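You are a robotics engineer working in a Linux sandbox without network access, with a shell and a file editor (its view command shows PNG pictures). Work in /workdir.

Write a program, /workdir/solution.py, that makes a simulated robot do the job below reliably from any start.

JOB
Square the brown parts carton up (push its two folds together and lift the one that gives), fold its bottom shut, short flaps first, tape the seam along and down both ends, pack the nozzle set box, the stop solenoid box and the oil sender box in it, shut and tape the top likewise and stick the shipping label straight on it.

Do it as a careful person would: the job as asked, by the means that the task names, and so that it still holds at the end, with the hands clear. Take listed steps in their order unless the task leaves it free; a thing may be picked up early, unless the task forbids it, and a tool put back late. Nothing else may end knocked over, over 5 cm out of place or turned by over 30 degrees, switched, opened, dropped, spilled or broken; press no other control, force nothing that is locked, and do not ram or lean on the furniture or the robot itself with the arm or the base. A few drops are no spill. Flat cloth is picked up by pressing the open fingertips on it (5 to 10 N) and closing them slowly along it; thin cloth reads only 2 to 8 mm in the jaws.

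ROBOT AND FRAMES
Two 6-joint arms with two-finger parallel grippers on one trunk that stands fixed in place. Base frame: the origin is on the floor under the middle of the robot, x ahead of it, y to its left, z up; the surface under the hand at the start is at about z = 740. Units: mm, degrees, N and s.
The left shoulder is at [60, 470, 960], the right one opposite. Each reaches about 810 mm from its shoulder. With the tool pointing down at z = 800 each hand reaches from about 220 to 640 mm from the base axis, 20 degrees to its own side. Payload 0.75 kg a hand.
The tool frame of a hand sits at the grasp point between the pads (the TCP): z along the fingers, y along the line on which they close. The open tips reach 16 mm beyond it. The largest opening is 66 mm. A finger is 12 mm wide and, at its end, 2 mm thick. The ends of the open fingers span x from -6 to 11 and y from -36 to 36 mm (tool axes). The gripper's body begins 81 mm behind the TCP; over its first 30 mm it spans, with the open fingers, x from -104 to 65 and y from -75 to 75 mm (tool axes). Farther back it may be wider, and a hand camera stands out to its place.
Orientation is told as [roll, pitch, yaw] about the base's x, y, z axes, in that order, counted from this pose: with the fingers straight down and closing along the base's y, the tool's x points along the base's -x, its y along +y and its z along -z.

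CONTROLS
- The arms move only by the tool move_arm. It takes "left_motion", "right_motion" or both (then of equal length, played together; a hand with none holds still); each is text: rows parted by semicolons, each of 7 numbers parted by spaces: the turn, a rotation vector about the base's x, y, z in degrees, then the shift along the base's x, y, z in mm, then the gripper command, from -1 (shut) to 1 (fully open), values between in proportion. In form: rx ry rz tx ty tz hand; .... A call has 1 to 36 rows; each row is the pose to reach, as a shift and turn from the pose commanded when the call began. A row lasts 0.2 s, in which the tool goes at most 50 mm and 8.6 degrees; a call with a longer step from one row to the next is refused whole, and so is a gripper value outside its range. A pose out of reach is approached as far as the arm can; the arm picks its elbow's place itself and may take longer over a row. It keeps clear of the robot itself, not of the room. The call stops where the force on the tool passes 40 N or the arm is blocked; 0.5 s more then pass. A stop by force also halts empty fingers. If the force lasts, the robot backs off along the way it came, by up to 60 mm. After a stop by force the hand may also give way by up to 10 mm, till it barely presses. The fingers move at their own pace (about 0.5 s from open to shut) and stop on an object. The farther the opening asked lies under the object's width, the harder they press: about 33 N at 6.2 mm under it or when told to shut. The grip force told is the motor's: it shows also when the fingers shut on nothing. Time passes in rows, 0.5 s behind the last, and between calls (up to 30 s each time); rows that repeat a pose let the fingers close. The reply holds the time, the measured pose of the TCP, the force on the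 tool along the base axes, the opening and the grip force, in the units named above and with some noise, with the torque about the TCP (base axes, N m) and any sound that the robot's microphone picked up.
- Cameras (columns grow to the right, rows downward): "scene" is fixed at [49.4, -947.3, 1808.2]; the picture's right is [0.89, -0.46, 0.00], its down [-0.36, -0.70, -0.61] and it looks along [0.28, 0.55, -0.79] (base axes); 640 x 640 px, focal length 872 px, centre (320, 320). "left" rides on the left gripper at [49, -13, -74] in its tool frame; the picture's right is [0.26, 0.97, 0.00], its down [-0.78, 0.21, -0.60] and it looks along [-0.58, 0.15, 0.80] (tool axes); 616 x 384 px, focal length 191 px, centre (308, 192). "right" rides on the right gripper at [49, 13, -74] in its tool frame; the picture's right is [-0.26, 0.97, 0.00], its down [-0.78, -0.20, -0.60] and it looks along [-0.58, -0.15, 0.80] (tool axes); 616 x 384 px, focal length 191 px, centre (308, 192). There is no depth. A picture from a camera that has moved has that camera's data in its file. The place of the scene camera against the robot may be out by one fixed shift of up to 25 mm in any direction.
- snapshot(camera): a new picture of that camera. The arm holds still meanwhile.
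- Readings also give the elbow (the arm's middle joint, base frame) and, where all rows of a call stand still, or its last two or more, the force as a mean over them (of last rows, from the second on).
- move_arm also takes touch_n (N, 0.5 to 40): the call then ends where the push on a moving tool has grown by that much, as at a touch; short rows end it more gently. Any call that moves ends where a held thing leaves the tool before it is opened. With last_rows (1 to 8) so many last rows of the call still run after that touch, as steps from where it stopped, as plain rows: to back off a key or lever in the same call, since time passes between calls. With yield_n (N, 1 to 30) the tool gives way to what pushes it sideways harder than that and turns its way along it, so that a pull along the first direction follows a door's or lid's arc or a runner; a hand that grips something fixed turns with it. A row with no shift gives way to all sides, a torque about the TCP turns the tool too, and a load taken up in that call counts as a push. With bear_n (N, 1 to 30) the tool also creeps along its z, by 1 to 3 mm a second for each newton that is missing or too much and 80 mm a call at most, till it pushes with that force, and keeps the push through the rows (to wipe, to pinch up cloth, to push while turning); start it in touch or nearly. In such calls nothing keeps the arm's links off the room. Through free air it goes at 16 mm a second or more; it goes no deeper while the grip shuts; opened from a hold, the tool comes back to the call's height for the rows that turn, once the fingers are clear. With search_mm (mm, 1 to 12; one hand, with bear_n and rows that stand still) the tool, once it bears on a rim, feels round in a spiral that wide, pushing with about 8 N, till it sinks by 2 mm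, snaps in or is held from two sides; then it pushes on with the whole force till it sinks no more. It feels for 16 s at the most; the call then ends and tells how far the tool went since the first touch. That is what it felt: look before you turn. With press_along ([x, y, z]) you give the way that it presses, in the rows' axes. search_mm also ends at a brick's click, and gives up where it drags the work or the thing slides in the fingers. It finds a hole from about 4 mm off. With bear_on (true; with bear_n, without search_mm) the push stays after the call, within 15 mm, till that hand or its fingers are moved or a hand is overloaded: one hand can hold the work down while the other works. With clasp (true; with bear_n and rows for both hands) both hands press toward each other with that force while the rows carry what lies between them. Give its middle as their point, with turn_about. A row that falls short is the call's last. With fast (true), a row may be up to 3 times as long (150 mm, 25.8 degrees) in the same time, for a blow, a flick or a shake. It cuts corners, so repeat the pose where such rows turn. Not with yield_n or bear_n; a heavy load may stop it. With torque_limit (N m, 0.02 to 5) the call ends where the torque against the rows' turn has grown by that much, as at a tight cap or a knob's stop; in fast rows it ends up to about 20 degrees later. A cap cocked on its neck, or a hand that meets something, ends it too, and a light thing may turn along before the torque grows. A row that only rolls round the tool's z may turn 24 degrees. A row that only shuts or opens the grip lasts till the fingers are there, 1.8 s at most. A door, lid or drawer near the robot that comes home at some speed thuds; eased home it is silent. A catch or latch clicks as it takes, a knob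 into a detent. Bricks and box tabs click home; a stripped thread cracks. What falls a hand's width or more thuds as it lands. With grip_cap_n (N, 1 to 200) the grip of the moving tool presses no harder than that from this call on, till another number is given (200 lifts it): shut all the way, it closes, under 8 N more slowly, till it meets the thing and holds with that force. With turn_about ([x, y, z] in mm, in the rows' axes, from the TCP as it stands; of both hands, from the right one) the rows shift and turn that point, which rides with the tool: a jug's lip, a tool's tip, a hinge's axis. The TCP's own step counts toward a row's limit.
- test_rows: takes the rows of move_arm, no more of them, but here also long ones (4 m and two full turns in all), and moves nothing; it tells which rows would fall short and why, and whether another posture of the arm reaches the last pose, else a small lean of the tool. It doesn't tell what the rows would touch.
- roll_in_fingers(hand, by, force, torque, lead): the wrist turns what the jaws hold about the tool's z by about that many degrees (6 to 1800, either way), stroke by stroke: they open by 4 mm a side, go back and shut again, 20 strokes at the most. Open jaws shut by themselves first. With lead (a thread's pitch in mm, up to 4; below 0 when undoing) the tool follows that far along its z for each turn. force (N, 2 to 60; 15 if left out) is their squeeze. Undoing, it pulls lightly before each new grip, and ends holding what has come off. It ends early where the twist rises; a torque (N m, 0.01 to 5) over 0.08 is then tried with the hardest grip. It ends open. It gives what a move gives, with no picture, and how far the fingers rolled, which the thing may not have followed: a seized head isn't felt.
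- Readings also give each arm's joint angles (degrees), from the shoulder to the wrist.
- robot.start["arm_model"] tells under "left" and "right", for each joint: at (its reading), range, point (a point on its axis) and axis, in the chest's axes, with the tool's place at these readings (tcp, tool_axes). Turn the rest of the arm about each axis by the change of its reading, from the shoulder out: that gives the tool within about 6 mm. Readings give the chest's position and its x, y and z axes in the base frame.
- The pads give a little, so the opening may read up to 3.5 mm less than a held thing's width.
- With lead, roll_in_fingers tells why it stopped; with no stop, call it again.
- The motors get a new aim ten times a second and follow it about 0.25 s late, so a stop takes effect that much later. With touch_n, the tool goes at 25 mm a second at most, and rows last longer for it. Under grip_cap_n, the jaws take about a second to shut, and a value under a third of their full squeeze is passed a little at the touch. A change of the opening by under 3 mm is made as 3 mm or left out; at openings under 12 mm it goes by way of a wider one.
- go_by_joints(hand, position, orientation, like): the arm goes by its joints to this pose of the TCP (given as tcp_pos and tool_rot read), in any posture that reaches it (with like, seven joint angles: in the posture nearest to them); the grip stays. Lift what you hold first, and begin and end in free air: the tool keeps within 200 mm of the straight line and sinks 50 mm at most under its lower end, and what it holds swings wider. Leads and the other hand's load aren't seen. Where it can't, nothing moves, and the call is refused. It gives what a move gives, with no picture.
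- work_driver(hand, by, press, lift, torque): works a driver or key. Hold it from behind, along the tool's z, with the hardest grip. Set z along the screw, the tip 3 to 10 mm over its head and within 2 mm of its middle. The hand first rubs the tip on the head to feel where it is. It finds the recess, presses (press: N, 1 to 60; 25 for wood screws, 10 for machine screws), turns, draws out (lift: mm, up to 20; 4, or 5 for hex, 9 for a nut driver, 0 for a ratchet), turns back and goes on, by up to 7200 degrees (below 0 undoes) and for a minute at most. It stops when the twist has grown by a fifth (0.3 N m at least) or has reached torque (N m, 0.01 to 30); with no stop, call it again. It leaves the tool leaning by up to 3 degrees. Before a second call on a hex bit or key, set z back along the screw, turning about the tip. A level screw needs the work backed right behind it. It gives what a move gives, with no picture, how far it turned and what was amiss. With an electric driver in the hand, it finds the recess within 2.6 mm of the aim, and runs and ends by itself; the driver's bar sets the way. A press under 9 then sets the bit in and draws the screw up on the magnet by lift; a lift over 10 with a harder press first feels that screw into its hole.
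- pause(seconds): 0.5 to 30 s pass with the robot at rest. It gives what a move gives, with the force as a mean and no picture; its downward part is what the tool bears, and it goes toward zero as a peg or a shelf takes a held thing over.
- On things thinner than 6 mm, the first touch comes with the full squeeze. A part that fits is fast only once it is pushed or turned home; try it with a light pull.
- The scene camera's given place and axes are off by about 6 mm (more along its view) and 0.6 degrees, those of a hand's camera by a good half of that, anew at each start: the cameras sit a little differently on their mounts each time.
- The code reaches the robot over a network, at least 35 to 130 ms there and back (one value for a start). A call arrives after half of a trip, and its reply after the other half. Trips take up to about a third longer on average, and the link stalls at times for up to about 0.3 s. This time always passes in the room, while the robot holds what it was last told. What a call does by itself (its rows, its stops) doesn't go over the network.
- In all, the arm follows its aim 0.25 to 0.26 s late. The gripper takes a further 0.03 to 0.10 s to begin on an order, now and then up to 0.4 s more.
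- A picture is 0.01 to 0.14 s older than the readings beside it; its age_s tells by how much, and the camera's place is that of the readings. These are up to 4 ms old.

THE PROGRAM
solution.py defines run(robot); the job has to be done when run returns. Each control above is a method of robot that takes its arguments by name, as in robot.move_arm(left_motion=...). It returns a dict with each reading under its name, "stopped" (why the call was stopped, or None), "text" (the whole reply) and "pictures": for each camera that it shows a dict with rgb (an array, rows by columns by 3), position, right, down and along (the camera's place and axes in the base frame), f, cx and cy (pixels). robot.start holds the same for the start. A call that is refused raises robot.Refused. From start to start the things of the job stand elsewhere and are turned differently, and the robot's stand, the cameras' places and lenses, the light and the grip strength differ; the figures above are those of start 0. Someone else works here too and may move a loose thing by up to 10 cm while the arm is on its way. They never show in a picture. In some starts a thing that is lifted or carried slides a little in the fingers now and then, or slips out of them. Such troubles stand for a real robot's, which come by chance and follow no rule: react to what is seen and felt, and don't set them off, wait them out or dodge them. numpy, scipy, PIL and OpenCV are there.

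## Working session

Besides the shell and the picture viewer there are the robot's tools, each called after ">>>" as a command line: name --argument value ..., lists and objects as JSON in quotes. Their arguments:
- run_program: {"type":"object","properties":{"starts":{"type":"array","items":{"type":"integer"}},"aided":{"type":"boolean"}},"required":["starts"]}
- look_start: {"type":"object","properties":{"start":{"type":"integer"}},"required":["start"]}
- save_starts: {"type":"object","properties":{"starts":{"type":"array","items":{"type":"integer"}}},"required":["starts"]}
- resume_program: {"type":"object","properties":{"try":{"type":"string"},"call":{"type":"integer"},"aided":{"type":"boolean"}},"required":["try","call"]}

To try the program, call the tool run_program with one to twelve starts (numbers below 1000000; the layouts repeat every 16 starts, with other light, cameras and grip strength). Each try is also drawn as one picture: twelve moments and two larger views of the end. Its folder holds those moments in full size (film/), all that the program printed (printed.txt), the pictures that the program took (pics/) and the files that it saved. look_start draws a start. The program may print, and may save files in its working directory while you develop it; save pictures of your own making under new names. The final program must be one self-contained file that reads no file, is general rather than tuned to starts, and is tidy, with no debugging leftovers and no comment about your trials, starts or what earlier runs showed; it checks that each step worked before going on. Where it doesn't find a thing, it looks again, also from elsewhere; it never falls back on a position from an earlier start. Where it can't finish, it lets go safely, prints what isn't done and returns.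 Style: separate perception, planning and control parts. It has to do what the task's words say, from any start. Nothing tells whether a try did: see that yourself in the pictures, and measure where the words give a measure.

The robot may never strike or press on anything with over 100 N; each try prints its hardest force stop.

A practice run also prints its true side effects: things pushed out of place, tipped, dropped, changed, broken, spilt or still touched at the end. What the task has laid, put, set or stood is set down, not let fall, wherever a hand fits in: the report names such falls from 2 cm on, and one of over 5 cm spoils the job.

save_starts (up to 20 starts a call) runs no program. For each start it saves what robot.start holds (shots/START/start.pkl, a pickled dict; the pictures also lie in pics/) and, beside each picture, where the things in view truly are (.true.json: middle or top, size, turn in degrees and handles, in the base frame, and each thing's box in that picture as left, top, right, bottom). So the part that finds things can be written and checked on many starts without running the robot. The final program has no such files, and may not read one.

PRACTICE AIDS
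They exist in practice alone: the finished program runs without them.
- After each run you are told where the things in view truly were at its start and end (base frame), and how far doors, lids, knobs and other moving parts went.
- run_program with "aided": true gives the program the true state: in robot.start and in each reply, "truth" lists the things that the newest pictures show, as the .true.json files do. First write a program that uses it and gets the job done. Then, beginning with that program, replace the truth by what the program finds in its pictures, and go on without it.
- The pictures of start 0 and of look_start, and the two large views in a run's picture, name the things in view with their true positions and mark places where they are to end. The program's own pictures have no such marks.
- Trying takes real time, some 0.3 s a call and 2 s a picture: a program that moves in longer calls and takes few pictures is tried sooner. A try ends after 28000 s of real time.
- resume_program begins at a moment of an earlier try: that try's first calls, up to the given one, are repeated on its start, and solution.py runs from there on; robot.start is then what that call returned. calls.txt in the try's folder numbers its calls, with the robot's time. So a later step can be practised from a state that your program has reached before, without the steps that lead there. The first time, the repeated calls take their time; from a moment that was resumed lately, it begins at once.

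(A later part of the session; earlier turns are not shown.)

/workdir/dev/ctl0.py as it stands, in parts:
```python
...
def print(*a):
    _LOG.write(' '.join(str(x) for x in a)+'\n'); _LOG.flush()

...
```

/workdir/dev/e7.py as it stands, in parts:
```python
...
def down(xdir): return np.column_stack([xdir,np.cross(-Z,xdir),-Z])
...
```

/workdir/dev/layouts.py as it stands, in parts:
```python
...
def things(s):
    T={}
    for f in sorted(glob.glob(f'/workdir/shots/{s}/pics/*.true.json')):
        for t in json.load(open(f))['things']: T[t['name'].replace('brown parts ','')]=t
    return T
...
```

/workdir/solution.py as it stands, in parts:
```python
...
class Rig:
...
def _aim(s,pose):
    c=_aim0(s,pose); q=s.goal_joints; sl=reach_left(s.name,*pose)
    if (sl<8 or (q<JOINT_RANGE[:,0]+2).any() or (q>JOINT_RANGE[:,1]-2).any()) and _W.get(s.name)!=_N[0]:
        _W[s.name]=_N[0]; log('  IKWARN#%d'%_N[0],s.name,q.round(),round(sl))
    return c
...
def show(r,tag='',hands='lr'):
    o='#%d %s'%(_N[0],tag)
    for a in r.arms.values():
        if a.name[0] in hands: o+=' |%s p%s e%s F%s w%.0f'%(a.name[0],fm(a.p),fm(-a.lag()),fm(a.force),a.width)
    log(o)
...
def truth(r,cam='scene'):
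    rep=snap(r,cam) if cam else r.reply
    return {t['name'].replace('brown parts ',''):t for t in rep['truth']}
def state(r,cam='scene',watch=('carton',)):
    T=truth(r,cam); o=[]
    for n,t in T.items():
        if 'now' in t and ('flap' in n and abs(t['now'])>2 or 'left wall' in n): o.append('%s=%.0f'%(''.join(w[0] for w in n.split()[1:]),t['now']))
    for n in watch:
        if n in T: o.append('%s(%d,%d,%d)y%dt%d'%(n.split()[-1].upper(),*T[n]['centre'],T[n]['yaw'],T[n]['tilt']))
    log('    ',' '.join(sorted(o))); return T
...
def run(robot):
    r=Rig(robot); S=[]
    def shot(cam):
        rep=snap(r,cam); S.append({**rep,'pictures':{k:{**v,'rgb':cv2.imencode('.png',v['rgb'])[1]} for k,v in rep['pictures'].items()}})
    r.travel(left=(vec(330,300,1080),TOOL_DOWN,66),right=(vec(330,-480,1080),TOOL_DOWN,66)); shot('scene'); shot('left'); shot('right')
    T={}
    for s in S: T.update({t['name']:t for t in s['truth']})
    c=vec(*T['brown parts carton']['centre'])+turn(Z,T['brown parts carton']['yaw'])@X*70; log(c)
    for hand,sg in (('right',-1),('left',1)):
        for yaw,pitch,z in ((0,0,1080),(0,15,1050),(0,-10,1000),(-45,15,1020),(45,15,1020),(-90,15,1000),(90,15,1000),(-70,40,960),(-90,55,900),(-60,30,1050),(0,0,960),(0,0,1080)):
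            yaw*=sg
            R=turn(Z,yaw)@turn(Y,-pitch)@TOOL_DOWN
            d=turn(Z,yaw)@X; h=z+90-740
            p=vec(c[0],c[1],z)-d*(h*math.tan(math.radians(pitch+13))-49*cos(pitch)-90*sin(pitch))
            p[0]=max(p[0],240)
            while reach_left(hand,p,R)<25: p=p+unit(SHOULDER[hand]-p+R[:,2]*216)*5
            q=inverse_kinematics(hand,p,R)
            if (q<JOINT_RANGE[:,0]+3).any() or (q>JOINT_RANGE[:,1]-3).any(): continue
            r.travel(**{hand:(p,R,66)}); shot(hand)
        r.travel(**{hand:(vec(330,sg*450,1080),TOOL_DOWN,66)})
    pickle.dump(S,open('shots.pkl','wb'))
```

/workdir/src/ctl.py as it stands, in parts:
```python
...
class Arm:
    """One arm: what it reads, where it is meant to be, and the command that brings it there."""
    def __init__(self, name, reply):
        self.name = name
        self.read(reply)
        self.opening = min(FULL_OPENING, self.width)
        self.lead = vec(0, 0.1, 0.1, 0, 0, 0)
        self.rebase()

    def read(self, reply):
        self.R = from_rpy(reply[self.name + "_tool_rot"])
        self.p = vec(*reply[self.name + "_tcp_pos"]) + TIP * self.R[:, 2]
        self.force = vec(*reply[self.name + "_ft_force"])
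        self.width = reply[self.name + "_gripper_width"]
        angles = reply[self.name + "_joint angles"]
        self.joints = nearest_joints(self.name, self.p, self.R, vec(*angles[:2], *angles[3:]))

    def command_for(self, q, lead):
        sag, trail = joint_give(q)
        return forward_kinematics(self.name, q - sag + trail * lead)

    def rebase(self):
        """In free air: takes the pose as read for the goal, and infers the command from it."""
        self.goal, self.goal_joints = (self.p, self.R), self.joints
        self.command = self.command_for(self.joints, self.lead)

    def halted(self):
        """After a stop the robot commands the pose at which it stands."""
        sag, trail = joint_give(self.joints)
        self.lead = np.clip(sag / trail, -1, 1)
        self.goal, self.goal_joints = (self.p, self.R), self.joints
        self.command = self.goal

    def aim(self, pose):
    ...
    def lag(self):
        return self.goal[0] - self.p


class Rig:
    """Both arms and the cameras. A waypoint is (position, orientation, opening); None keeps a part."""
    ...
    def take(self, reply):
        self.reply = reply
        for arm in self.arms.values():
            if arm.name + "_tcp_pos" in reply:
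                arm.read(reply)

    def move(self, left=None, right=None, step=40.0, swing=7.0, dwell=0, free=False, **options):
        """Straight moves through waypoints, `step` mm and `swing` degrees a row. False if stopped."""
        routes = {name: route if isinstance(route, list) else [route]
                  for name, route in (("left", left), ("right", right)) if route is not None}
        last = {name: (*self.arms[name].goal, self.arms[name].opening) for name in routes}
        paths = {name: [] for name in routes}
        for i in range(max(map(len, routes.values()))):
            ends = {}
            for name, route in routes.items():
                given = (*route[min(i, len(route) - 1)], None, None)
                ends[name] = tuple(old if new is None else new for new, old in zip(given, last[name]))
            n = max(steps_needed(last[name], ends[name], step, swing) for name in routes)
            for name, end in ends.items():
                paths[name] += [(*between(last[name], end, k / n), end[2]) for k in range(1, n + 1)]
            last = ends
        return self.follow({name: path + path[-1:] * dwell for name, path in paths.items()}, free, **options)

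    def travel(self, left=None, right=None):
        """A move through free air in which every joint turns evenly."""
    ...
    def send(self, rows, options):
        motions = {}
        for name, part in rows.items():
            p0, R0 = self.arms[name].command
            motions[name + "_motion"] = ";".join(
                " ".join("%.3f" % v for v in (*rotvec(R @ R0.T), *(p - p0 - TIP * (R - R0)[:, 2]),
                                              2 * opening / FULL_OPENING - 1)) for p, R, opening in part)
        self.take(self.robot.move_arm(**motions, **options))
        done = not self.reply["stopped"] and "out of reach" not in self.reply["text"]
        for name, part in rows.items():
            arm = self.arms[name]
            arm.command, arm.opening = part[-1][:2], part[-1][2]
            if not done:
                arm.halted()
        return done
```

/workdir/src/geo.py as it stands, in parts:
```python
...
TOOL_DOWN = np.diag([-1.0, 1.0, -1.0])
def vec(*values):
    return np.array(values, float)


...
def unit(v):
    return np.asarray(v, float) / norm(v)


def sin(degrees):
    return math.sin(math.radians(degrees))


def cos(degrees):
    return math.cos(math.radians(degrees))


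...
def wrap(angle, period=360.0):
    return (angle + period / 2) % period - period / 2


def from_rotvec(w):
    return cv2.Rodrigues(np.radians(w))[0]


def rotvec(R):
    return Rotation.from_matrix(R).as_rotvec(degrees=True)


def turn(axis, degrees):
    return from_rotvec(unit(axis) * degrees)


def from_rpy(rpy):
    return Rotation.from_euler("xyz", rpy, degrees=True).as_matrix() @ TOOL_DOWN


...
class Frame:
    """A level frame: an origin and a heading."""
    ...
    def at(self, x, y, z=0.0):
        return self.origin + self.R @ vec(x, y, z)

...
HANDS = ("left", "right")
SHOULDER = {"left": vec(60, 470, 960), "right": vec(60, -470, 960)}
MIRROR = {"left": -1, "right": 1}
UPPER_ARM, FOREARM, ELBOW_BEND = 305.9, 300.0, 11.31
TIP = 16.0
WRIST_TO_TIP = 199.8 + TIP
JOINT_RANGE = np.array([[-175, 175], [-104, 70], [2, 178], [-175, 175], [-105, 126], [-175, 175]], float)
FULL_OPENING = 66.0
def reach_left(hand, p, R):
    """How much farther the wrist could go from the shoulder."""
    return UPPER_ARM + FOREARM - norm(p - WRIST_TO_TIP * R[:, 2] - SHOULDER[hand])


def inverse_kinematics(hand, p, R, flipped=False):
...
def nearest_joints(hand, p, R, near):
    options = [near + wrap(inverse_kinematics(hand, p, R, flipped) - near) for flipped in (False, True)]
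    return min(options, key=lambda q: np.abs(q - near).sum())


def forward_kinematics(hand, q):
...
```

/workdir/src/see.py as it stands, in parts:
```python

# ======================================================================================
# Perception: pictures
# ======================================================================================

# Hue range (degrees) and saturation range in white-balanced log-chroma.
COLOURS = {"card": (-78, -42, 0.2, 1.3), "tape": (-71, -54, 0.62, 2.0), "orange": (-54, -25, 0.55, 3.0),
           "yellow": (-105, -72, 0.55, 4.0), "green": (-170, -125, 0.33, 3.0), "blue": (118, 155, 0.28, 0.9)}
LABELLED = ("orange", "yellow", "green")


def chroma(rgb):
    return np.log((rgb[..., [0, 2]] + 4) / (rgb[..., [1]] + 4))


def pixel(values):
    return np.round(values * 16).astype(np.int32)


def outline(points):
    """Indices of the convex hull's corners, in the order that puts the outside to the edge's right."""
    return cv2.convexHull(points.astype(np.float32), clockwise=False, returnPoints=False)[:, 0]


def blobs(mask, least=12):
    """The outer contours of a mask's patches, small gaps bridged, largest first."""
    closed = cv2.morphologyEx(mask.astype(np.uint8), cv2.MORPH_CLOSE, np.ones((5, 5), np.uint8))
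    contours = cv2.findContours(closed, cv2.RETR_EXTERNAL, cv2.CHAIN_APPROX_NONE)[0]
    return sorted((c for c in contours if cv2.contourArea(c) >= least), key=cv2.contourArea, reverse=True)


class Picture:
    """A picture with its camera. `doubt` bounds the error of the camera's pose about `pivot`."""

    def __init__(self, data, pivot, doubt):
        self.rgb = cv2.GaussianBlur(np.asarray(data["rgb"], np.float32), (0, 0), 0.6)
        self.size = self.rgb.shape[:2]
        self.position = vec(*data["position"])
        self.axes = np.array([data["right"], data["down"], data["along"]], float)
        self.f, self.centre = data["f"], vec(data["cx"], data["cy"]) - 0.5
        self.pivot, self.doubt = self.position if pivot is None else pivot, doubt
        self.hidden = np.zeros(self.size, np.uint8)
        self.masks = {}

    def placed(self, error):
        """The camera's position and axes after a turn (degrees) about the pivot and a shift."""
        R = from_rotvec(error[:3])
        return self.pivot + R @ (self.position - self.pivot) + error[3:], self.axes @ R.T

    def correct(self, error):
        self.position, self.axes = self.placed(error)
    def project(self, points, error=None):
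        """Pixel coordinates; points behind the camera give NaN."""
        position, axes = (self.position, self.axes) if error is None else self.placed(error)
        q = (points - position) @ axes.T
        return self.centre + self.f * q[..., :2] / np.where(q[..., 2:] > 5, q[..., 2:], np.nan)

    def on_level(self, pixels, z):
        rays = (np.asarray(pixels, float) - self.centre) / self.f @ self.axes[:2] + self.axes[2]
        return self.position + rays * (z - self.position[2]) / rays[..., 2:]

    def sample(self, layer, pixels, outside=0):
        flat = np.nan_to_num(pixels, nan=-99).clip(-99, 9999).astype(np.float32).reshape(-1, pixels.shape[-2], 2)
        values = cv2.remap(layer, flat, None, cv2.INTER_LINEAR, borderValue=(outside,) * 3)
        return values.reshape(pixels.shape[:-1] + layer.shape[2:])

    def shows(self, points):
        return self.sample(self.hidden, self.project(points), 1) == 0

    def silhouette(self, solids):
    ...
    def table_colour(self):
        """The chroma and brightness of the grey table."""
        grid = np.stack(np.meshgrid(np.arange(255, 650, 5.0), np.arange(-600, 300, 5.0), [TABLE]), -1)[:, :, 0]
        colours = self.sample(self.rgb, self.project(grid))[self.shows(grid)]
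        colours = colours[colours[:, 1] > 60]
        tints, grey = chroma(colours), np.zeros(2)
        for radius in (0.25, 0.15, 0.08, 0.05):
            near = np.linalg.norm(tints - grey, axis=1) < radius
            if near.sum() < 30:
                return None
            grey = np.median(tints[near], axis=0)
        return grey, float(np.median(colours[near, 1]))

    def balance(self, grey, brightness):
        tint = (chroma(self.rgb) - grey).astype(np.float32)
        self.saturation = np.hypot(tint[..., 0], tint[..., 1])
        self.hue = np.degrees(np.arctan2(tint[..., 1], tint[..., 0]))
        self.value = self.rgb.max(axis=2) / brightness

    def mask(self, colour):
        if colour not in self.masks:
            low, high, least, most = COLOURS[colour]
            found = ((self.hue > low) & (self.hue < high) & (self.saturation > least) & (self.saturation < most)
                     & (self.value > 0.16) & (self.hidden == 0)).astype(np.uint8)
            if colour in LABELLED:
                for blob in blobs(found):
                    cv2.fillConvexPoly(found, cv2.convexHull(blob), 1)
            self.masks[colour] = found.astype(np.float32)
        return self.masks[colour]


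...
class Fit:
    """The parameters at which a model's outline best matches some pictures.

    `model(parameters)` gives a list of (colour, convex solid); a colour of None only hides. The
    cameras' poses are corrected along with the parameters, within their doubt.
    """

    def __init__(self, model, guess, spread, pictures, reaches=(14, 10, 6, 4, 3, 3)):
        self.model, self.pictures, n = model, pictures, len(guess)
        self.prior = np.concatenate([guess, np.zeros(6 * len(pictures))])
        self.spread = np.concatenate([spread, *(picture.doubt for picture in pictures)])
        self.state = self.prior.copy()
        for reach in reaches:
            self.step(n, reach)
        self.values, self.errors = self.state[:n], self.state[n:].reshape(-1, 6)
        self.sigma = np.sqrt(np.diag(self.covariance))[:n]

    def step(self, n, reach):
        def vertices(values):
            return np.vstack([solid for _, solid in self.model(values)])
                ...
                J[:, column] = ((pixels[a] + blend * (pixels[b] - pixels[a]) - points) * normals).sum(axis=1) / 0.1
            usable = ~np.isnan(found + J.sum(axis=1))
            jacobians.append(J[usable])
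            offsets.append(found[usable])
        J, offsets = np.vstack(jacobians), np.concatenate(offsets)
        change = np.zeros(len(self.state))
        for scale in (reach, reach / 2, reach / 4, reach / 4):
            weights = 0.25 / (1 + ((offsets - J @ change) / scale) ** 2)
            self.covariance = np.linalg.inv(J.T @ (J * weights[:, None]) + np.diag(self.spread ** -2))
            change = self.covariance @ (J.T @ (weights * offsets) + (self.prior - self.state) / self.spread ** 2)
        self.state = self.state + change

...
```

View /tmp/m.png

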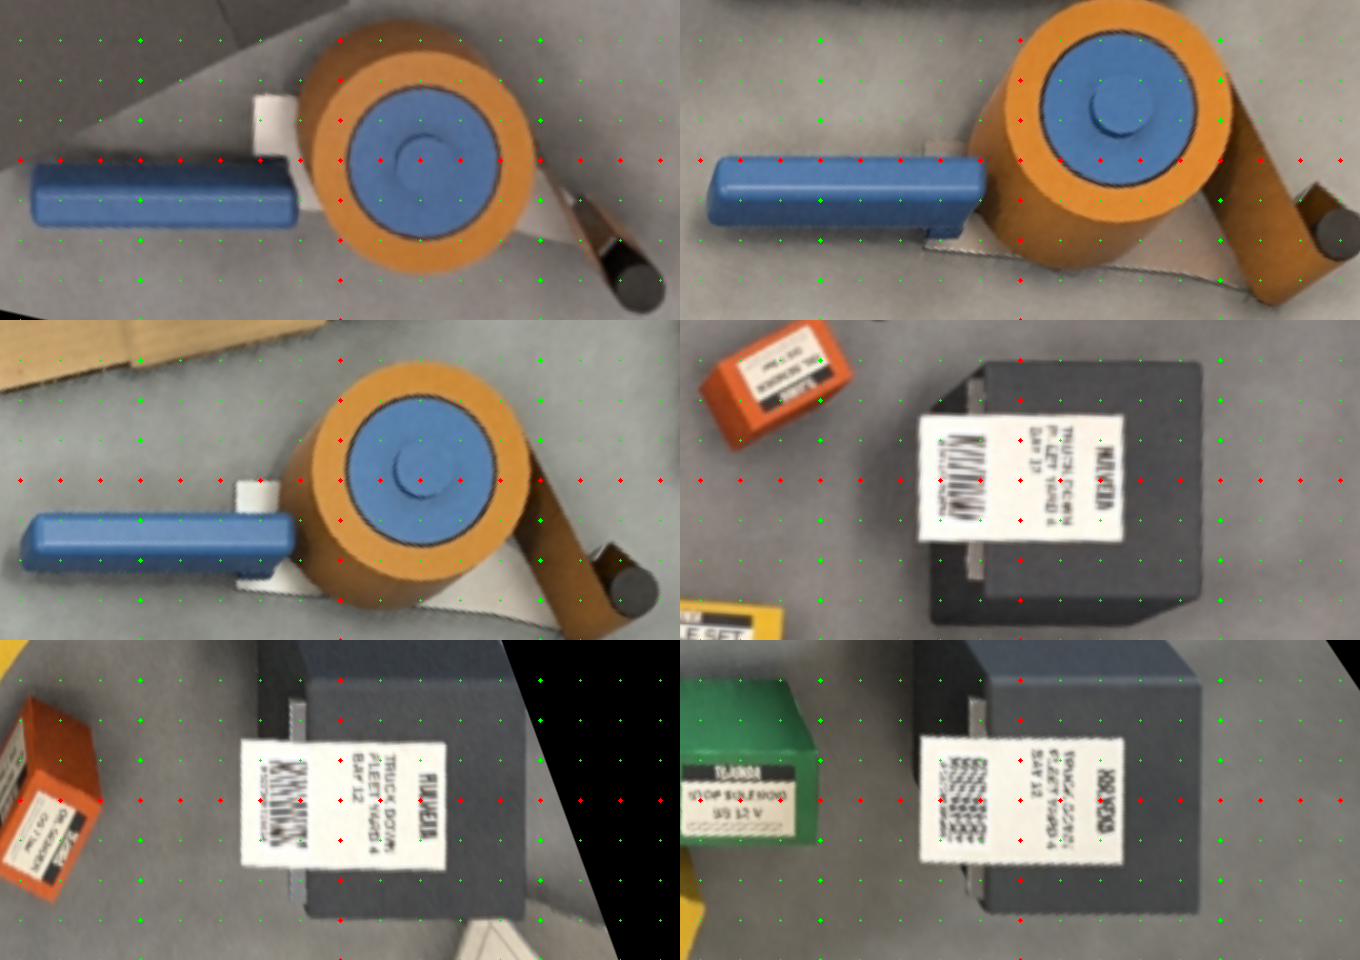

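```bash
cd /workdir; cat > src/things.py <<'E'


# ======================================================================================
# Shapes. A solid is convex and given by its corners; a model maps parameters to (colour, solid) pairs.
# ======================================================================================

TABLE = 740.0
HALF_LENGTH, HALF_WIDTH, HALF_HEIGHT, HALF_CARD, FLAP = 102.0, 71.75, 50.5, 1.75, 71.5
UPRIGHT_TOP = TABLE + 2 * (HALF_HEIGHT + HALF_CARD)
UPTURNED_TOP = UPRIGHT_TOP + FLAP - HALF_CARD
BOXES = {"nozzle set box": ("yellow", 105, 40, 32), "oil sender box": ("orange", 60, 40, 40),
         "stop solenoid box": ("green", 85, 50, 45)}
GUN_LEVEL, GUN_ROLLER, GUN_ROLL = 769.0, vec(141.5, -52, 0), vec(37, 7, 0)
LABEL_LEVEL, LABEL_HALF_LENGTH, LABEL_HALF_WIDTH = 815.0, 50.0, 31.0


def block(xs, ys, zs):
    return np.array([(x, y, z) for x in xs for y in ys for z in zs], float)


def rod(a, b, radius, sides=8):
    axis = unit(b - a)
    across = unit(np.cross(axis, X if abs(axis[0]) < 0.8 else Y))
    angles = np.linspace(0, 2 * np.pi, sides, endpoint=False)[:, None]
    ring = radius * (np.cos(angles) * across + np.sin(angles) * np.cross(axis, across))
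    return np.vstack([a + ring, b + ring])


def placed(solid, origin, R):
    return origin + solid @ R.T


def on_table(parts, x, y, yaw, z=0.0):
    R = turn(Z, yaw)
    return [(colour, placed(solid, vec(x, y, z), R)) for colour, solid in parts]


def finger_wedges(opening):
    """The pointed ends of the fingers, in the tool's axes from the point between the fingertips."""
    wedge = np.vstack([block((-2.3, 8.4), (0, 2), (-0.4,)), block((-11.4, 26.7), (0, 19.3), (-70,))]) + Y * opening / 2
    return [wedge, wedge * (1, -1, 1)]


def finger_solids(opening):
    finger = np.vstack([block((-5, 11), (-1, 4), (1,)), block((-14, 23), (-1, 28), (-48,)),
                        block((-18, 26), (-1, 42), (-80,))]) + Y * opening / 2
    return [finger, finger * (1, -1, 1)]


HAND_BODY = [block((-35, 25), (-75, 75), (-135, -97)), block((0, 70), (-28, 28), (-150, -92)),
             block((-122, -30), (-25, 25), (-170, -118)), rod(vec(0, 0, -130), vec(0, 0, -230), 42)]


def arm_solids(hand, p, R, opening):
    q = inverse_kinematics(hand, p, R)
    swivel = turn(Z, MIRROR[hand] * q[0]) @ turn(Y, q[1])
    elbow = SHOULDER[hand] + swivel @ vec(sin(ELBOW_BEND), 0, cos(ELBOW_BEND)) * UPPER_ARM
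    links = [rod(SHOULDER[hand] - 130 * Z, SHOULDER[hand] + 30 * Z, 75), rod(SHOULDER[hand], elbow, 50),
             rod(elbow - 45 * swivel[:, 1], elbow + 45 * swivel[:, 1], 65), rod(elbow, p - WRIST_TO_TIP * R[:, 2], 45)]
    return links + [placed(solid, p, R) for solid in HAND_BODY + finger_solids(opening)]


def box_model(name):
    colour, length, width, height = BOXES[name]
    parts = [(colour, block((-length / 2, length / 2), (-width / 2, width / 2), (0, height)))]
    return lambda v: on_table(parts, *v, TABLE)


GUN_PARTS = [("blue", block((-153, -23), (-30, -5), (-15, 15))),
             ("tape", rod(GUN_ROLL - 24 * Z, GUN_ROLL + 24 * Z, 54.5, 20)),
             ("tape", np.array([(x, y, z) for x, y in ((85, 31), (84, 30), (130, -57)) for z in (-24, 24)], float))]


def gun_model(v):
    return on_table(GUN_PARTS, *v, GUN_LEVEL)


LABEL_SHEET = block((-LABEL_HALF_LENGTH, LABEL_HALF_LENGTH), (-LABEL_HALF_WIDTH, LABEL_HALF_WIDTH), (0,))
FEEDER = block((-27, 93), (-59, 59), (TABLE - LABEL_LEVEL, 0))


def label_model(level):
    """From the label's middle; x points away from its free end."""
    return lambda v: on_table([("white", LABEL_SHEET)], *v, level)


FLAT_SOLIDS = [block((-99, 241), (-50, 50), (1, 9)), block((-97, 39), (-118.5, 118.5), (5, 9)),
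               block((43, 239), (-122, 122), (8, 11)), block((-97, 99), (-122, 122), (0, 3.5))]


def flat_carton(v):
    """From the middle of the wall that lies underneath; x runs from the fold that stays to the one that lifts."""
    return on_table([("card", solid) for solid in FLAT_SOLIDS], *v, TABLE)


def carton_solids(upper, lower, corner=90.0):
    """Walls and flaps about the carton's middle, z along the tube. Flaps go by their side: +x, -x, +y, -y."""
    slant = vec(cos(corner), sin(corner), 0)
    sides = [(X * HALF_LENGTH, slant, HALF_WIDTH, HALF_HEIGHT - 3.5), (slant * HALF_WIDTH, -X, HALF_LENGTH, HALF_HEIGHT)]
    solids = []
    for i, (middle, along, half, crease) in enumerate(sides):
        for j, sign in enumerate((1, -1)):
            outward = sign * np.cross(along, Z)
            wall = block((-half, half), (-HALF_CARD, HALF_CARD), (-crease, crease))
            solids.append(placed(wall, sign * middle, np.column_stack([along, outward, Z])))
            for up, angle in ((Z, upper[2 * i + j]), (-Z, lower[2 * i + j])):
                flap = block((3 - half, half - 3), (-HALF_CARD, HALF_CARD), (0, FLAP))
                axes = [along, outward * cos(angle) + up * sin(angle), up * cos(angle) - outward * sin(angle)]
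                solids.append(placed(flap, sign * middle + up * crease, np.column_stack(axes)))
    return solids


OPEN, SHUT = (0, 0, 0, 0), (90, 90, 90, 90)


def lying_carton(v):
    """Placed like the flat carton, and opened to the angle v[3]."""
    middle = vec(HALF_WIDTH * cos(v[3]), 0, HALF_CARD + HALF_WIDTH * sin(v[3]))
    solids = [placed(solid, middle, turn(X, 90)) for solid in carton_solids(OPEN, OPEN, v[3])]
    return on_table([("card", solid) for solid in solids], *v[:3], TABLE)


def standing_carton(top):
    """Parameters: the place, the heading of the long side and the angles of the four upper flaps."""
    lower = SHUT if top == UPRIGHT_TOP else OPEN
    return lambda v: on_table([("card", solid) for solid in carton_solids(v[3:7], lower)], *v[:3],
                              top - HALF_HEIGHT - HALF_CARD)


def tipped_carton(v):
    """On an end wall, with the shut bottom towards its x."""
    solids = [solid @ turn(Y, -90).T for solid in carton_solids(OPEN, SHUT)]
    return on_table([("card", solid) for solid in solids], *v, TABLE + HALF_LENGTH + HALF_CARD)
E
python3 - <<'E'
s=open('/workdir/src/see.py').read()
i=s.index('class Picture:'); j=s.index('    def placed(self, error)')
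s=s[:i]+'''class Picture:
    """A picture with its camera. `doubt` bounds the error of the camera's pose: a turn about `pivot`, a shift."""

    def __init__(self, data, position, axes, pivot, doubt):
        self.rgb = cv2.GaussianBlur(np.asarray(data["rgb"], np.float32), (0, 0), 0.6)
        self.size = self.rgb.shape[:2]
        self.f, self.centre = data["f"], vec(data["cx"], data["cy"]) - 0.5
        self.position, self.axes, self.pivot, self.doubt = position, axes, pivot, np.repeat(doubt, 3)
        self.hidden = np.zeros(self.size, np.uint8)
        self.masks = {}

'''+s[j:]
s=s.replace('''# Hue range (degrees) and saturation range in white-balanced log-chroma.
COLOURS = {"card": (-78, -42, 0.2, 1.3), "tape": (-71, -54, 0.62, 2.0), "orange": (-54, -25, 0.55, 3.0),
           "yellow": (-105, -72, 0.55, 4.0), "green": (-170, -125, 0.33, 3.0), "blue": (118, 155, 0.28, 0.9)}
''','''# Ranges of hue (degrees) and saturation in white-balanced log-chroma, and of brightness against the table.
COLOURS = {"card": ((-78, -42), (0.2, 1.3), (0.16, 9)), "tape": ((-71, -54), (0.6, 2), (0.16, 9)),
           "orange": ((-54, -25), (0.55, 3), (0.16, 9)), "yellow": ((-105, -72), (0.55, 4), (0.16, 9)),
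           "green": ((-170, -125), (0.33, 3), (0.16, 9)), "blue": ((118, 155), (0.28, 0.9), (0.2, 9)),
           "white": ((-181, 181), (-1, 0.2), (1.12, 9)), "dark": ((-181, 181), (-1, 0.5), (0, 0.58))}
''')
s=s.replace('''            low, high, least, most = COLOURS[colour]
            found = ((self.hue > low) & (self.hue < high) & (self.saturation > least) & (self.saturation < most)
                     & (self.value > 0.16) & (self.hidden == 0)).astype(np.uint8)
''','''            found = 1 - self.hidden
            for layer, (low, high) in zip((self.hue, self.saturation, self.value), COLOURS[colour]):
                found &= (layer > low) & (layer < high)
''')
s=s.replace('''    cameras' poses are corrected along with the parameters, within their doubt.
    """

    def __init__(self, model, guess, spread, pictures, reaches=(14, 10, 6, 4, 3, 3)):
        self.model, self.pictures, n = model, pictures, len(guess)
        self.prior = np.concatenate([guess, np.zeros(6 * len(pictures))])
        self.spread = np.concatenate([spread, *(picture.doubt for picture in pictures)])
''','''    cameras' poses are corrected along with the parameters, within their doubt and the covariance `shared`.
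    """

    def __init__(self, model, guess, spread, pictures, reaches=(14, 10, 6, 4, 3, 3), shared=0.0):
        self.model, self.pictures, n = model, pictures, len(guess)
        self.prior = np.concatenate([guess, np.zeros(6 * len(pictures))])
        covariance = np.diag(np.concatenate([spread, *(picture.doubt for picture in pictures)]) ** 2.0)
        covariance[n:, n:] += shared
        self.stiffness = np.linalg.inv(covariance)
''')
s=s.replace("np.diag(self.spread ** -2))","self.stiffness)").replace("(self.prior - self.state) / self.spread ** 2)","self.stiffness @ (self.prior - self.state))")
s=s.replace('''    def on_level(self, pixels, z):
        rays = (np.asarray(pixels, float) - self.centre) / self.f @ self.axes[:2] + self.axes[2]
        return self.position + rays * (z - self.position[2]) / rays[..., 2:]

''','')
s=s.replace("grid = np.stack(np.meshgrid(np.arange(255, 650, 5.0), np.arange(-600, 300, 5.0), [TABLE]), -1)[:, :, 0]","grid = level_grid((255, 650), (-600, 300), TABLE)")
s=s.replace('''def blobs(''','''def level_grid(xs, ys, z):
    return np.stack(np.meshgrid(np.arange(*xs, CELL), np.arange(*ys, CELL), [z]), -1)[:, :, 0]


def blobs(''').replace('''LABELLED = ("orange", "yellow", "green")
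''','''LABELLED = ("orange", "yellow", "green")
CELL = 4.0
''')
s+='''

# ======================================================================================
# Perception: finding things
# ======================================================================================

WORKTOP = (140, 720), (-760, 480)


def plan_view(pictures, colour, z, area):
    """For each cell of a level grid, the share of the pictures in which it has this colour."""
    grid = level_grid(*area, z)
    votes, views = np.zeros(grid.shape[:2], np.float32), np.zeros(grid.shape[:2], np.float32)
    for picture in pictures:
        votes += picture.sample(picture.mask(colour), picture.project(grid))
        views += picture.shows(grid)
    return votes / np.maximum(views, 1)


def scan(pictures, patches, yaws, area=WORKTOP):
    """The pose (x, y, yaw) at which patches (colour, z, weight, x range, y range) fit best, and its score."""
    views = {key: plan_view(pictures, *key, area) for key in {patch[:2] for patch in patches}}
    half = int(max(np.abs(patch[3:]).max() for patch in patches) * 1.42 / CELL) + 1
    best = -np.inf, None
    for yaw in yaws:
        score = 0
        for colour, z, weight, xs, ys in patches:
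            corners = placed(block(xs, ys, (0,)), 0, turn(Z, yaw))[[0, 1, 3, 2], :2] / CELL + half
            kernel = cv2.fillConvexPoly(np.zeros((2 * half + 1,) * 2, np.float32), pixel(corners), 1, shift=4)
            score = score + weight * cv2.filter2D(views[colour, z], -1, kernel / kernel.sum(),
                                                  borderType=cv2.BORDER_CONSTANT)
        row, column = np.unravel_index(np.argmax(score), score.shape)
        if score[row, column] > best[0]:
            best = float(score[row, column]), vec(area[0][0] + column * CELL, area[1][0] + row * CELL, yaw)
    return best[::-1]


def rectangle(colour, z, xs, ys, margin):
    """Patches that score 1 for a rectangle of a colour with none of it around."""
    wider = (xs[0] - margin, xs[1] + margin), (ys[0] - margin, ys[1] + margin)
    ratio = np.ptp(wider[0]) * np.ptp(wider[1]) / (np.ptp(xs) * np.ptp(ys))
    return [(colour, z, 1 + 0.5 / (ratio - 1), xs, ys), (colour, z, -0.5 * ratio / (ratio - 1), *wider)]


def around(point, reach):
    return (point[0] - reach, point[0] + reach), (point[1] - reach, point[1] + reach)


def best_fit(model, guesses, spread, pictures):
    return max((Fit(model, guess, spread, pictures) for guess in guesses), key=lambda fit: sum(fit.matched))


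def sure(fit, agreement=0.6, sigma=(4, 4, 5)):
    """The fitted parameters, or None unless the pictures bear them out and pin them down."""
    return fit.values if fit.agreement > agreement and (fit.sigma[:3] < sigma).all() else None


def spot_flat_carton(pictures):
    return scan(pictures, rectangle("card", TABLE + 9, (-99, 241), (-120, 120), 30), range(-180, 0, 6))[0]


def find_flat_carton(pictures):
    """Of the two ways in which the outline fits, the one whose slots lie on dark lines."""
    def slot_brightness(pose):
        lines = [Frame((*pose[:2], TABLE + 9), pose[2]).at(u, side * v)
                 for u in range(34, 49) for side in (1, -1) for v in range(60, 112, 4)]
        lines = np.reshape(lines, (15, -1, 3))
        values = [np.where(picture.shows(lines), picture.sample(picture.value, picture.project(lines)), np.nan)
                  for picture in pictures]
        ratios = np.concatenate([value.min(axis=0) / value.max(axis=0) for value in values])
        return np.mean([1, *ratios[~np.isnan(ratios)]])

    def reversed_pose(pose):
        return vec(*Frame((*pose[:2], 0), pose[2]).at(142, 0)[:2], wrap(pose[2] + 180))

    pose = Fit(flat_carton, spot_flat_carton(pictures), (30, 30, 10), pictures).values
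    return sure(Fit(flat_carton, min(pose, reversed_pose(pose), key=slot_brightness), (10, 10, 5), pictures))


def find_box(name, pictures, area=WORKTOP):
    colour, length, width, height = BOXES[name]
    patches = rectangle(colour, TABLE + height / 2, (-length / 2, length / 2), (-width / 2, width / 2), 25)
    pose, score = scan(pictures, patches, range(0, 180, 15), area)
    if score < 0.3:
        return None
    return sure(best_fit(box_model(name), [pose + (0, 0, d) for d in (0, 45, 90, -45)], (30, 30, 45), pictures))


def find_gun(pictures):
    patches = [("blue", GUN_LEVEL, 0.4, (-148, -28), (-28, -7)), ("blue", GUN_LEVEL + 26, 0.3, (14, 60), (-16, 30)),
               ("tape", GUN_LEVEL + 12, 0.6, (-15, 89), (-45, 59))]
    pose, score = scan(pictures, patches, range(0, 360, 8))
    return sure(Fit(gun_model, pose, (30, 30, 15), pictures)) if score > 0.45 else None


def find_label(pictures):
    patches = [("white", LABEL_LEVEL, 0.5, (-50, 50), (-31, 31))]
    for xs, ys in (((-15, 88), (35, 56)), ((-15, 88), (-56, -35)), ((55, 88), (-35, 35))):
        patches += [("dark", LABEL_LEVEL, 0.17, xs, ys), ("white", LABEL_LEVEL, -0.17, xs, ys)]
    pose, score = scan(pictures, patches, range(0, 360, 10))
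    return sure(Fit(label_model(LABEL_LEVEL), pose, (15, 15, 10), pictures), 0.45) if score > 0.35 else None


# ======================================================================================
# Perception: the cameras and their calibration
# ======================================================================================

JOINT_DOUBT = vec(1.0, 0.6, 0.6, 2.5, 1.5, 3.5)
MOUNT_DOUBT, SCENE_DOUBT = np.repeat((0.35, 1.0), 3), np.repeat((0.7, 15.0), 3)


class Shot:
    """A raw picture, with each arm's joint readings and opening at that time."""

    def __init__(self, camera, data, arms):
        self.camera, self.data, self.arms = camera, data, arms
        self.position = vec(*data["position"])
        self.axes = np.array([data["right"], data["down"], data["along"]], float)


def moved(mount, error):
    return mount[0] + error[3:], mount[1] @ from_rotvec(error[:3]).T


class Eyes:
    """Turns shots into pictures whose cameras stand where they truly stood."""

    def __init__(self, shots):
        """`shots` must show the table in each camera, and the open fingers in the hands' own."""
        self.offsets = {hand: np.zeros(6) for hand in HANDS}
        self.scene_error = np.zeros(6)
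        self.told_mounts, self.mounts, self.light = {}, {}, {}
        for camera in ("scene", *HANDS):
            own = [shot for shot in shots if shot.camera == camera]
            if camera in HANDS:
                self.told_mounts[camera] = self.mounts[camera] = self.mount_as_told(own)
            colours = [colour for colour in (self.unbalanced(shot).table_colour() for shot in own) if colour]
            self.light[camera] = [np.median(part, axis=0) for part in zip(*colours or [(np.zeros(2), 140)])]
            if camera in HANDS:
                self.mounts[camera] = self.mount_by_fingers(own)

    @staticmethod
    def mount_as_told(shots):
        poses = [forward_kinematics(shot.camera, shot.arms[shot.camera][0]) for shot in shots]
        u, _, v = np.linalg.svd(sum(shot.axes @ R for shot, (_, R) in zip(shots, poses)))
        return np.median([(shot.position - p) @ R for shot, (p, R) in zip(shots, poses)], axis=0), u @ v

    def mount_by_fingers(self, shots):
        """The fingers stand still in their own camera while the background changes."""
        camera, mount = shots[0].camera, self.told_mounts[shots[0].camera]
        rgb = np.percentile([shot.data["rgb"] for shot in shots], 70, axis=0)
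        picture = Picture({**shots[0].data, "rgb": rgb}, *mount, mount[0], (0.35, 5.0))
        tips = picture.project(block((3,), (-33, 33), (0,))).mean(axis=0).astype(int)
        picture.hidden[:] = 1
        picture.hidden[tips[1] - 50:tips[1] + 95, tips[0] - 135:tips[0] + 135] = 0
        picture.balance(*self.light[camera])
        wedges = [("dark", wedge) for wedge in finger_wedges(FULL_OPENING)]
        fit = Fit(lambda _: wedges, [], [], [picture], (16, 14, 10, 6, 4, 3, 3))
        return moved(mount, fit.errors[0]) if fit.agreement > 0.6 else mount

    def joints(self, shot, hand):
        q = shot.arms[hand][0]
        if hand == shot.camera:
            position, axes = self.told_mounts[hand]
            R = shot.axes.T @ axes
            q = nearest_joints(hand, shot.position - R @ position, R, q)
        return q + self.offsets[hand]

    def unbalanced(self, shot):
        poses = {hand: (*forward_kinematics(hand, self.joints(shot, hand)), shot.arms[hand][1]) for hand in HANDS}
        solids = [solid for hand in HANDS if hand != shot.camera for solid in arm_solids(hand, *poses[hand])]
        if shot.camera in HANDS:
            (p, R, opening), (position, axes) = poses[shot.camera], self.mounts[shot.camera]
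            picture = Picture(shot.data, p + R @ position, axes @ R.T, p, (0.3, 1.5))
            solids += [placed(solid, p, R) for solid in finger_solids(opening)]
        else:
            position, axes = moved((shot.position, shot.axes), self.scene_error)
            picture = Picture(shot.data, position, axes, position, (0.05, 1.0))
        picture.hidden = picture.silhouette(solids)
        return picture

    def picture(self, shot):
        picture = self.unbalanced(shot)
        picture.balance(*self.light[shot.camera])
        return picture

    def sensitivity(self, shot):
        """How the camera's error follows from those of the left arm, the right arm and the scene camera."""
        gain = np.zeros((6, 30))
        if shot.camera in HANDS:
            first, q = 12 * HANDS.index(shot.camera), self.joints(shot, shot.camera)
            p, R = forward_kinematics(shot.camera, q)
            for i, change in enumerate(np.eye(6)):
                there, turned = forward_kinematics(shot.camera, q + 0.1 * change)
                gain[:, first + i] = np.concatenate([rotvec(turned @ R.T), there - p]) / 0.1
            gain[:, first + 6:first + 12] = np.kron(np.eye(2), R)
        else:
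            gain[:, 24:] = np.eye(6)
        return gain

    def calibrate(self, shots, things):
        """Corrects the joints' zero points and the cameras so that all shots agree on (model, pose) pairs."""
        def model(values):
            return [part for (one, _), pose in zip(things, values.reshape(-1, 3)) for part in one(pose)]

        pictures = [self.picture(shot) for shot in shots]
        gain = np.vstack([self.sensitivity(shot) for shot in shots])
        doubt = np.diag(np.concatenate([JOINT_DOUBT, MOUNT_DOUBT] * 2 + [SCENE_DOUBT]) ** 2)
        guess = np.concatenate([pose for _, pose in things])
        fit = Fit(model, guess, np.full(len(guess), 30.0), pictures, (28, 22, 16, 12, 8, 5, 4, 3, 3),
                  gain @ doubt @ gain.T)
        change = doubt @ gain.T @ fit.stiffness[len(guess):, len(guess):] @ fit.errors.ravel()
        for hand, own in zip(HANDS, change[:24].reshape(2, 12)):
            self.offsets[hand] = self.offsets[hand] + own[:6]
            position, axes = self.mounts[hand]
            self.mounts[hand] = moved((from_rotvec(own[6:9]) @ position, axes), own[6:])
        self.scene_error = self.scene_error + change[24:]
        return fit
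'''
open('/workdir/src/see.py','w').write(s)
s=open('/workdir/src/ctl.py').read()
s=s.replace('''        self.name = name
        self.read(reply)''','''        self.name, self.offsets = name, np.zeros(6)
        self.read(reply)''')
s=s.replace('''        self.R = from_rpy(reply[self.name + "_tool_rot"])
        self.p = vec(*reply[self.name + "_tcp_pos"]) + TIP * self.R[:, 2]
        self.force''','''        R = from_rpy(reply[self.name + "_tool_rot"])
        self.told = vec(*reply[self.name + "_tcp_pos"]) + TIP * R[:, 2], R
        self.force''')
s=s.replace('''        self.joints = nearest_joints(self.name, self.p, self.R, vec(*angles[:2], *angles[3:]))

''','''        self.joints = nearest_joints(self.name, *self.told, vec(*angles[:2], *angles[3:])) + self.offsets
        self.p, self.R = forward_kinematics(self.name, self.joints)

    def correct(self, offsets):
        """From now on, poses are true ones: the joints stand by `offsets` off their readings."""
        self.joints, self.offsets = self.joints + offsets - self.offsets, offsets
        self.p, self.R = forward_kinematics(self.name, self.joints)
        self.rebase()

''')
s=s.replace("q - sag + trail * lead)","q - self.offsets - sag + trail * lead)").replace("        self.command = self.goal\n","        self.command = self.told\n")
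s=s.replace('''    def move(self, left''','''    def shoot(self, *cameras):
        arms = {name: (arm.joints - arm.offsets, arm.width) for name, arm in self.arms.items()}
        return [Shot(camera, self.robot.snapshot(camera=camera)["pictures"][camera], arms) for camera in cameras]

    def move(self, left''')
s=s.replace('''            if arm.name + "_tcp_pos" in reply:
                arm.read(reply)''','''            arm.read(reply)''')
open('/workdir/src/ctl.py','w').write(s)
E
cat > src/plan.py <<'E'


# ======================================================================================
# Planning: poses
# ======================================================================================

def facing(bearing, pitch=0.0):
    """The tool pointing down, pitched forward along a bearing."""
    return turn(Z, bearing) @ turn(Y, -pitch) @ TOOL_DOWN


def within_reach(hand, p, R, spare=25.0):
    short = spare - reach_left(hand, p, R)
    return p + max(short, 0) * unit(SHOULDER[hand] + WRIST_TO_TIP * R[:, 2] - p)


def viewpoint(hand, target, bearing, pitch, distance):
    """A pose from which the hand's camera sees the target clear of the fingers."""
    R = facing(bearing, pitch)
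    p = vec(*target) - R @ (vec(49, 0, -90) + distance * vec(-sin(13), 0, cos(13)))
    return within_reach(hand, p, R), R, FULL_OPENING


# For each hand: the target's x and y, the bearing, the pitch and the distance.
SURVEY = [((330, 200, 0, 0, 440), (330, -330, 0, 0, 440)),
          ((540, 150, 0, 18, 470), (520, -380, 0, 15, 450)),
          ((400, 100, 45, 10, 400), (420, -380, -50, 10, 400)),
          ((430, 20, -45, 15, 420), (420, -170, 45, 15, 420)),
          ((400, -30, -90, 20, 420), (400, -220, 90, 20, 400)),
          ((420, -100, -75, 42, 520), (420, -120, 70, 40, 500))]
E
cat > src/dev.py <<'E'


# ---- dev only
import pickle, time
np.set_printoptions(precision=1,suppress=True,linewidth=150)
_LOG=open('log.txt','w')
def log(*a):
    _LOG.write(' '.join(str(x) for x in a)+'\n'); _LOG.flush()
def fm(v,k=0): return ','.join('%.*f'%(k,x) for x in v)
_N=[0]; TRUTH={}; _SHOTS=open('shots.pkl','wb')
_send0=Rig.send
def _send(s,rows,options):
    ok=_send0(s,rows,options); _N[0]+=1
    if not ok: log('  STOP#%d'%_N[0],str(s.reply['stopped'])[:70],[l[:160] for l in s.reply['text'].split('\n') if 'out of reach' in l])
    snd=[l for l in s.reply['text'].split('\n') if 'sound' in l.lower() or 'heard' in l.lower()]
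    if snd: log('  SND#%d'%_N[0],snd)
    return ok
Rig.send=_send
_aim0=Arm.aim; _W={}
def _aim(s,pose):
    c=_aim0(s,pose); q=s.goal_joints-s.offsets; sl=reach_left(s.name,*pose)
    if (sl<6 or (q<JOINT_RANGE[:,0]+1).any() or (q>JOINT_RANGE[:,1]-1).any()) and _W.get(s.name)!=_N[0]:
        _W[s.name]=_N[0]; log('  IKWARN#%d'%_N[0],s.name,q.round(),round(sl))
    return c
Arm.aim=_aim
def _shoot(s,*cams):
    arms={n:(a.joints-a.offsets,a.width) for n,a in s.arms.items()}; out=[]
    for c in cams:
        rep=s.robot.snapshot(camera=c); _N[0]+=1; d=rep['pictures'][c]; out.append(Shot(c,d,arms))
        T={t['name'].replace('brown parts ',''):t for t in rep.get('truth',[])}
        for t in T.values(): t['n']=_N[0]
        TRUTH.update(T)
        pickle.dump((_N[0],c,{**d,'rgb':cv2.imencode('.png',d['rgb'])[1]},arms,T),_SHOTS); _SHOTS.flush()
    return out
Rig.shoot=_shoot
def show(r,tag='',hands='lr'):
    o='#%d %s'%(_N[0],tag)
    for a in r.arms.values():
        if a.name[0] in hands: o+=' |%s p%s e%s F%s w%.0f'%(a.name[0],fm(a.p),fm(-a.lag()),fm(a.force),a.width)
    log(o)
def truth(r,cam='scene'):
    if cam: r.shoot(cam)
    return {k:t for k,t in TRUTH.items() if t['n']>=_N[0]-(0 if cam else 2)}
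def state(r,cam='scene',watch=('carton',)):
    T=truth(r,cam); o=[]
    for n,t in T.items():
        if 'now' in t and ('flap' in n and abs(t['now'])>2 or 'left wall' in n): o.append('%s=%.0f'%(''.join(w[0] for w in n.split()[1:]),t['now']))
    for n in watch:
        if n in T: o.append('%s(%d,%d,%d)y%dt%d'%(n.split()[-1].upper(),*T[n]['centre'],T[n]['yaw'],T[n]['tilt']))
    log('    ',' '.join(sorted(o))); return T
E
cat > dev/mk.sh <<'E'
#!/bin/bash
# build an experiment: stdin is appended to the libs
cd /workdir; cat src/geo.py src/things.py src/see.py src/plan.py src/ctl.py $(ls src/job.py 2>/dev/null) src/dev.py "$@" - > solution.py; python3 -m py_compile solution.py
E
dev/mk.sh <<'E'
def run(robot):
    r=Rig(robot)
    for k,views in enumerate(SURVEY):
        r.travel(**{h:viewpoint(h,(v[0],v[1],TABLE),*v[2:]) for h,v in zip(HANDS,views)}); show(r)
        r.shoot('left','right',*(['scene'] if k in(0,4) else []))
E
python3 - <<'E'
exec(''.join(open('/workdir/src/%s.py'%n).read() for n in ('geo','things','see','plan')))
for views in SURVEY:
    for h,v in zip(HANDS,views):
        p,R,_=viewpoint(h,(v[0],v[1],TABLE),*v[2:]); print(h,p.round(),inverse_kinematics(h,p,R).round(),round(reach_left(h,p,R)),end='  ')
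    print()
E
```

```text
left [ 280.  200. 1079.] [51. -2. 86. -0. 96. 51.] 123  right [ 280. -330. 1079.] [ 32. -18. 102.   0.  96.  32.] 182  
left [ 372.  150. 1072.] [ 52.   9.  75. -14.  85.  52.] 92  right [ 379. -380. 1063.] [ 19. -15. 104.  -5.  77.  19.] 188  
left [ 329.   45. 1022.] [ 62.  34.  44. -10. 104. 105.] 25  right [ 361. -309. 1028.] [ 34.  -5.  99. -10.  85.  85.] 169  
left [ 341.  109. 1037.] [53.  8. 83. -2. 74.  8.] 114  right [ 331. -259. 1037.] [ 37. -14. 107.   2.  71.  -9.] 201  
left [ 400.  122. 1024.] [ 39.  15.  76.  16.  76. -53.] 94  right [ 400. -361. 1008.] [  6.  -3. 103.  20.  79. -88.] 182  
left [ 335.  218. 1004.] [ 25. -15. 125.  43.  49. -72.] 273  right [ 316. -406. 1003.] [ -18.  -24.  131.   42.   75. -100.] 303  
```

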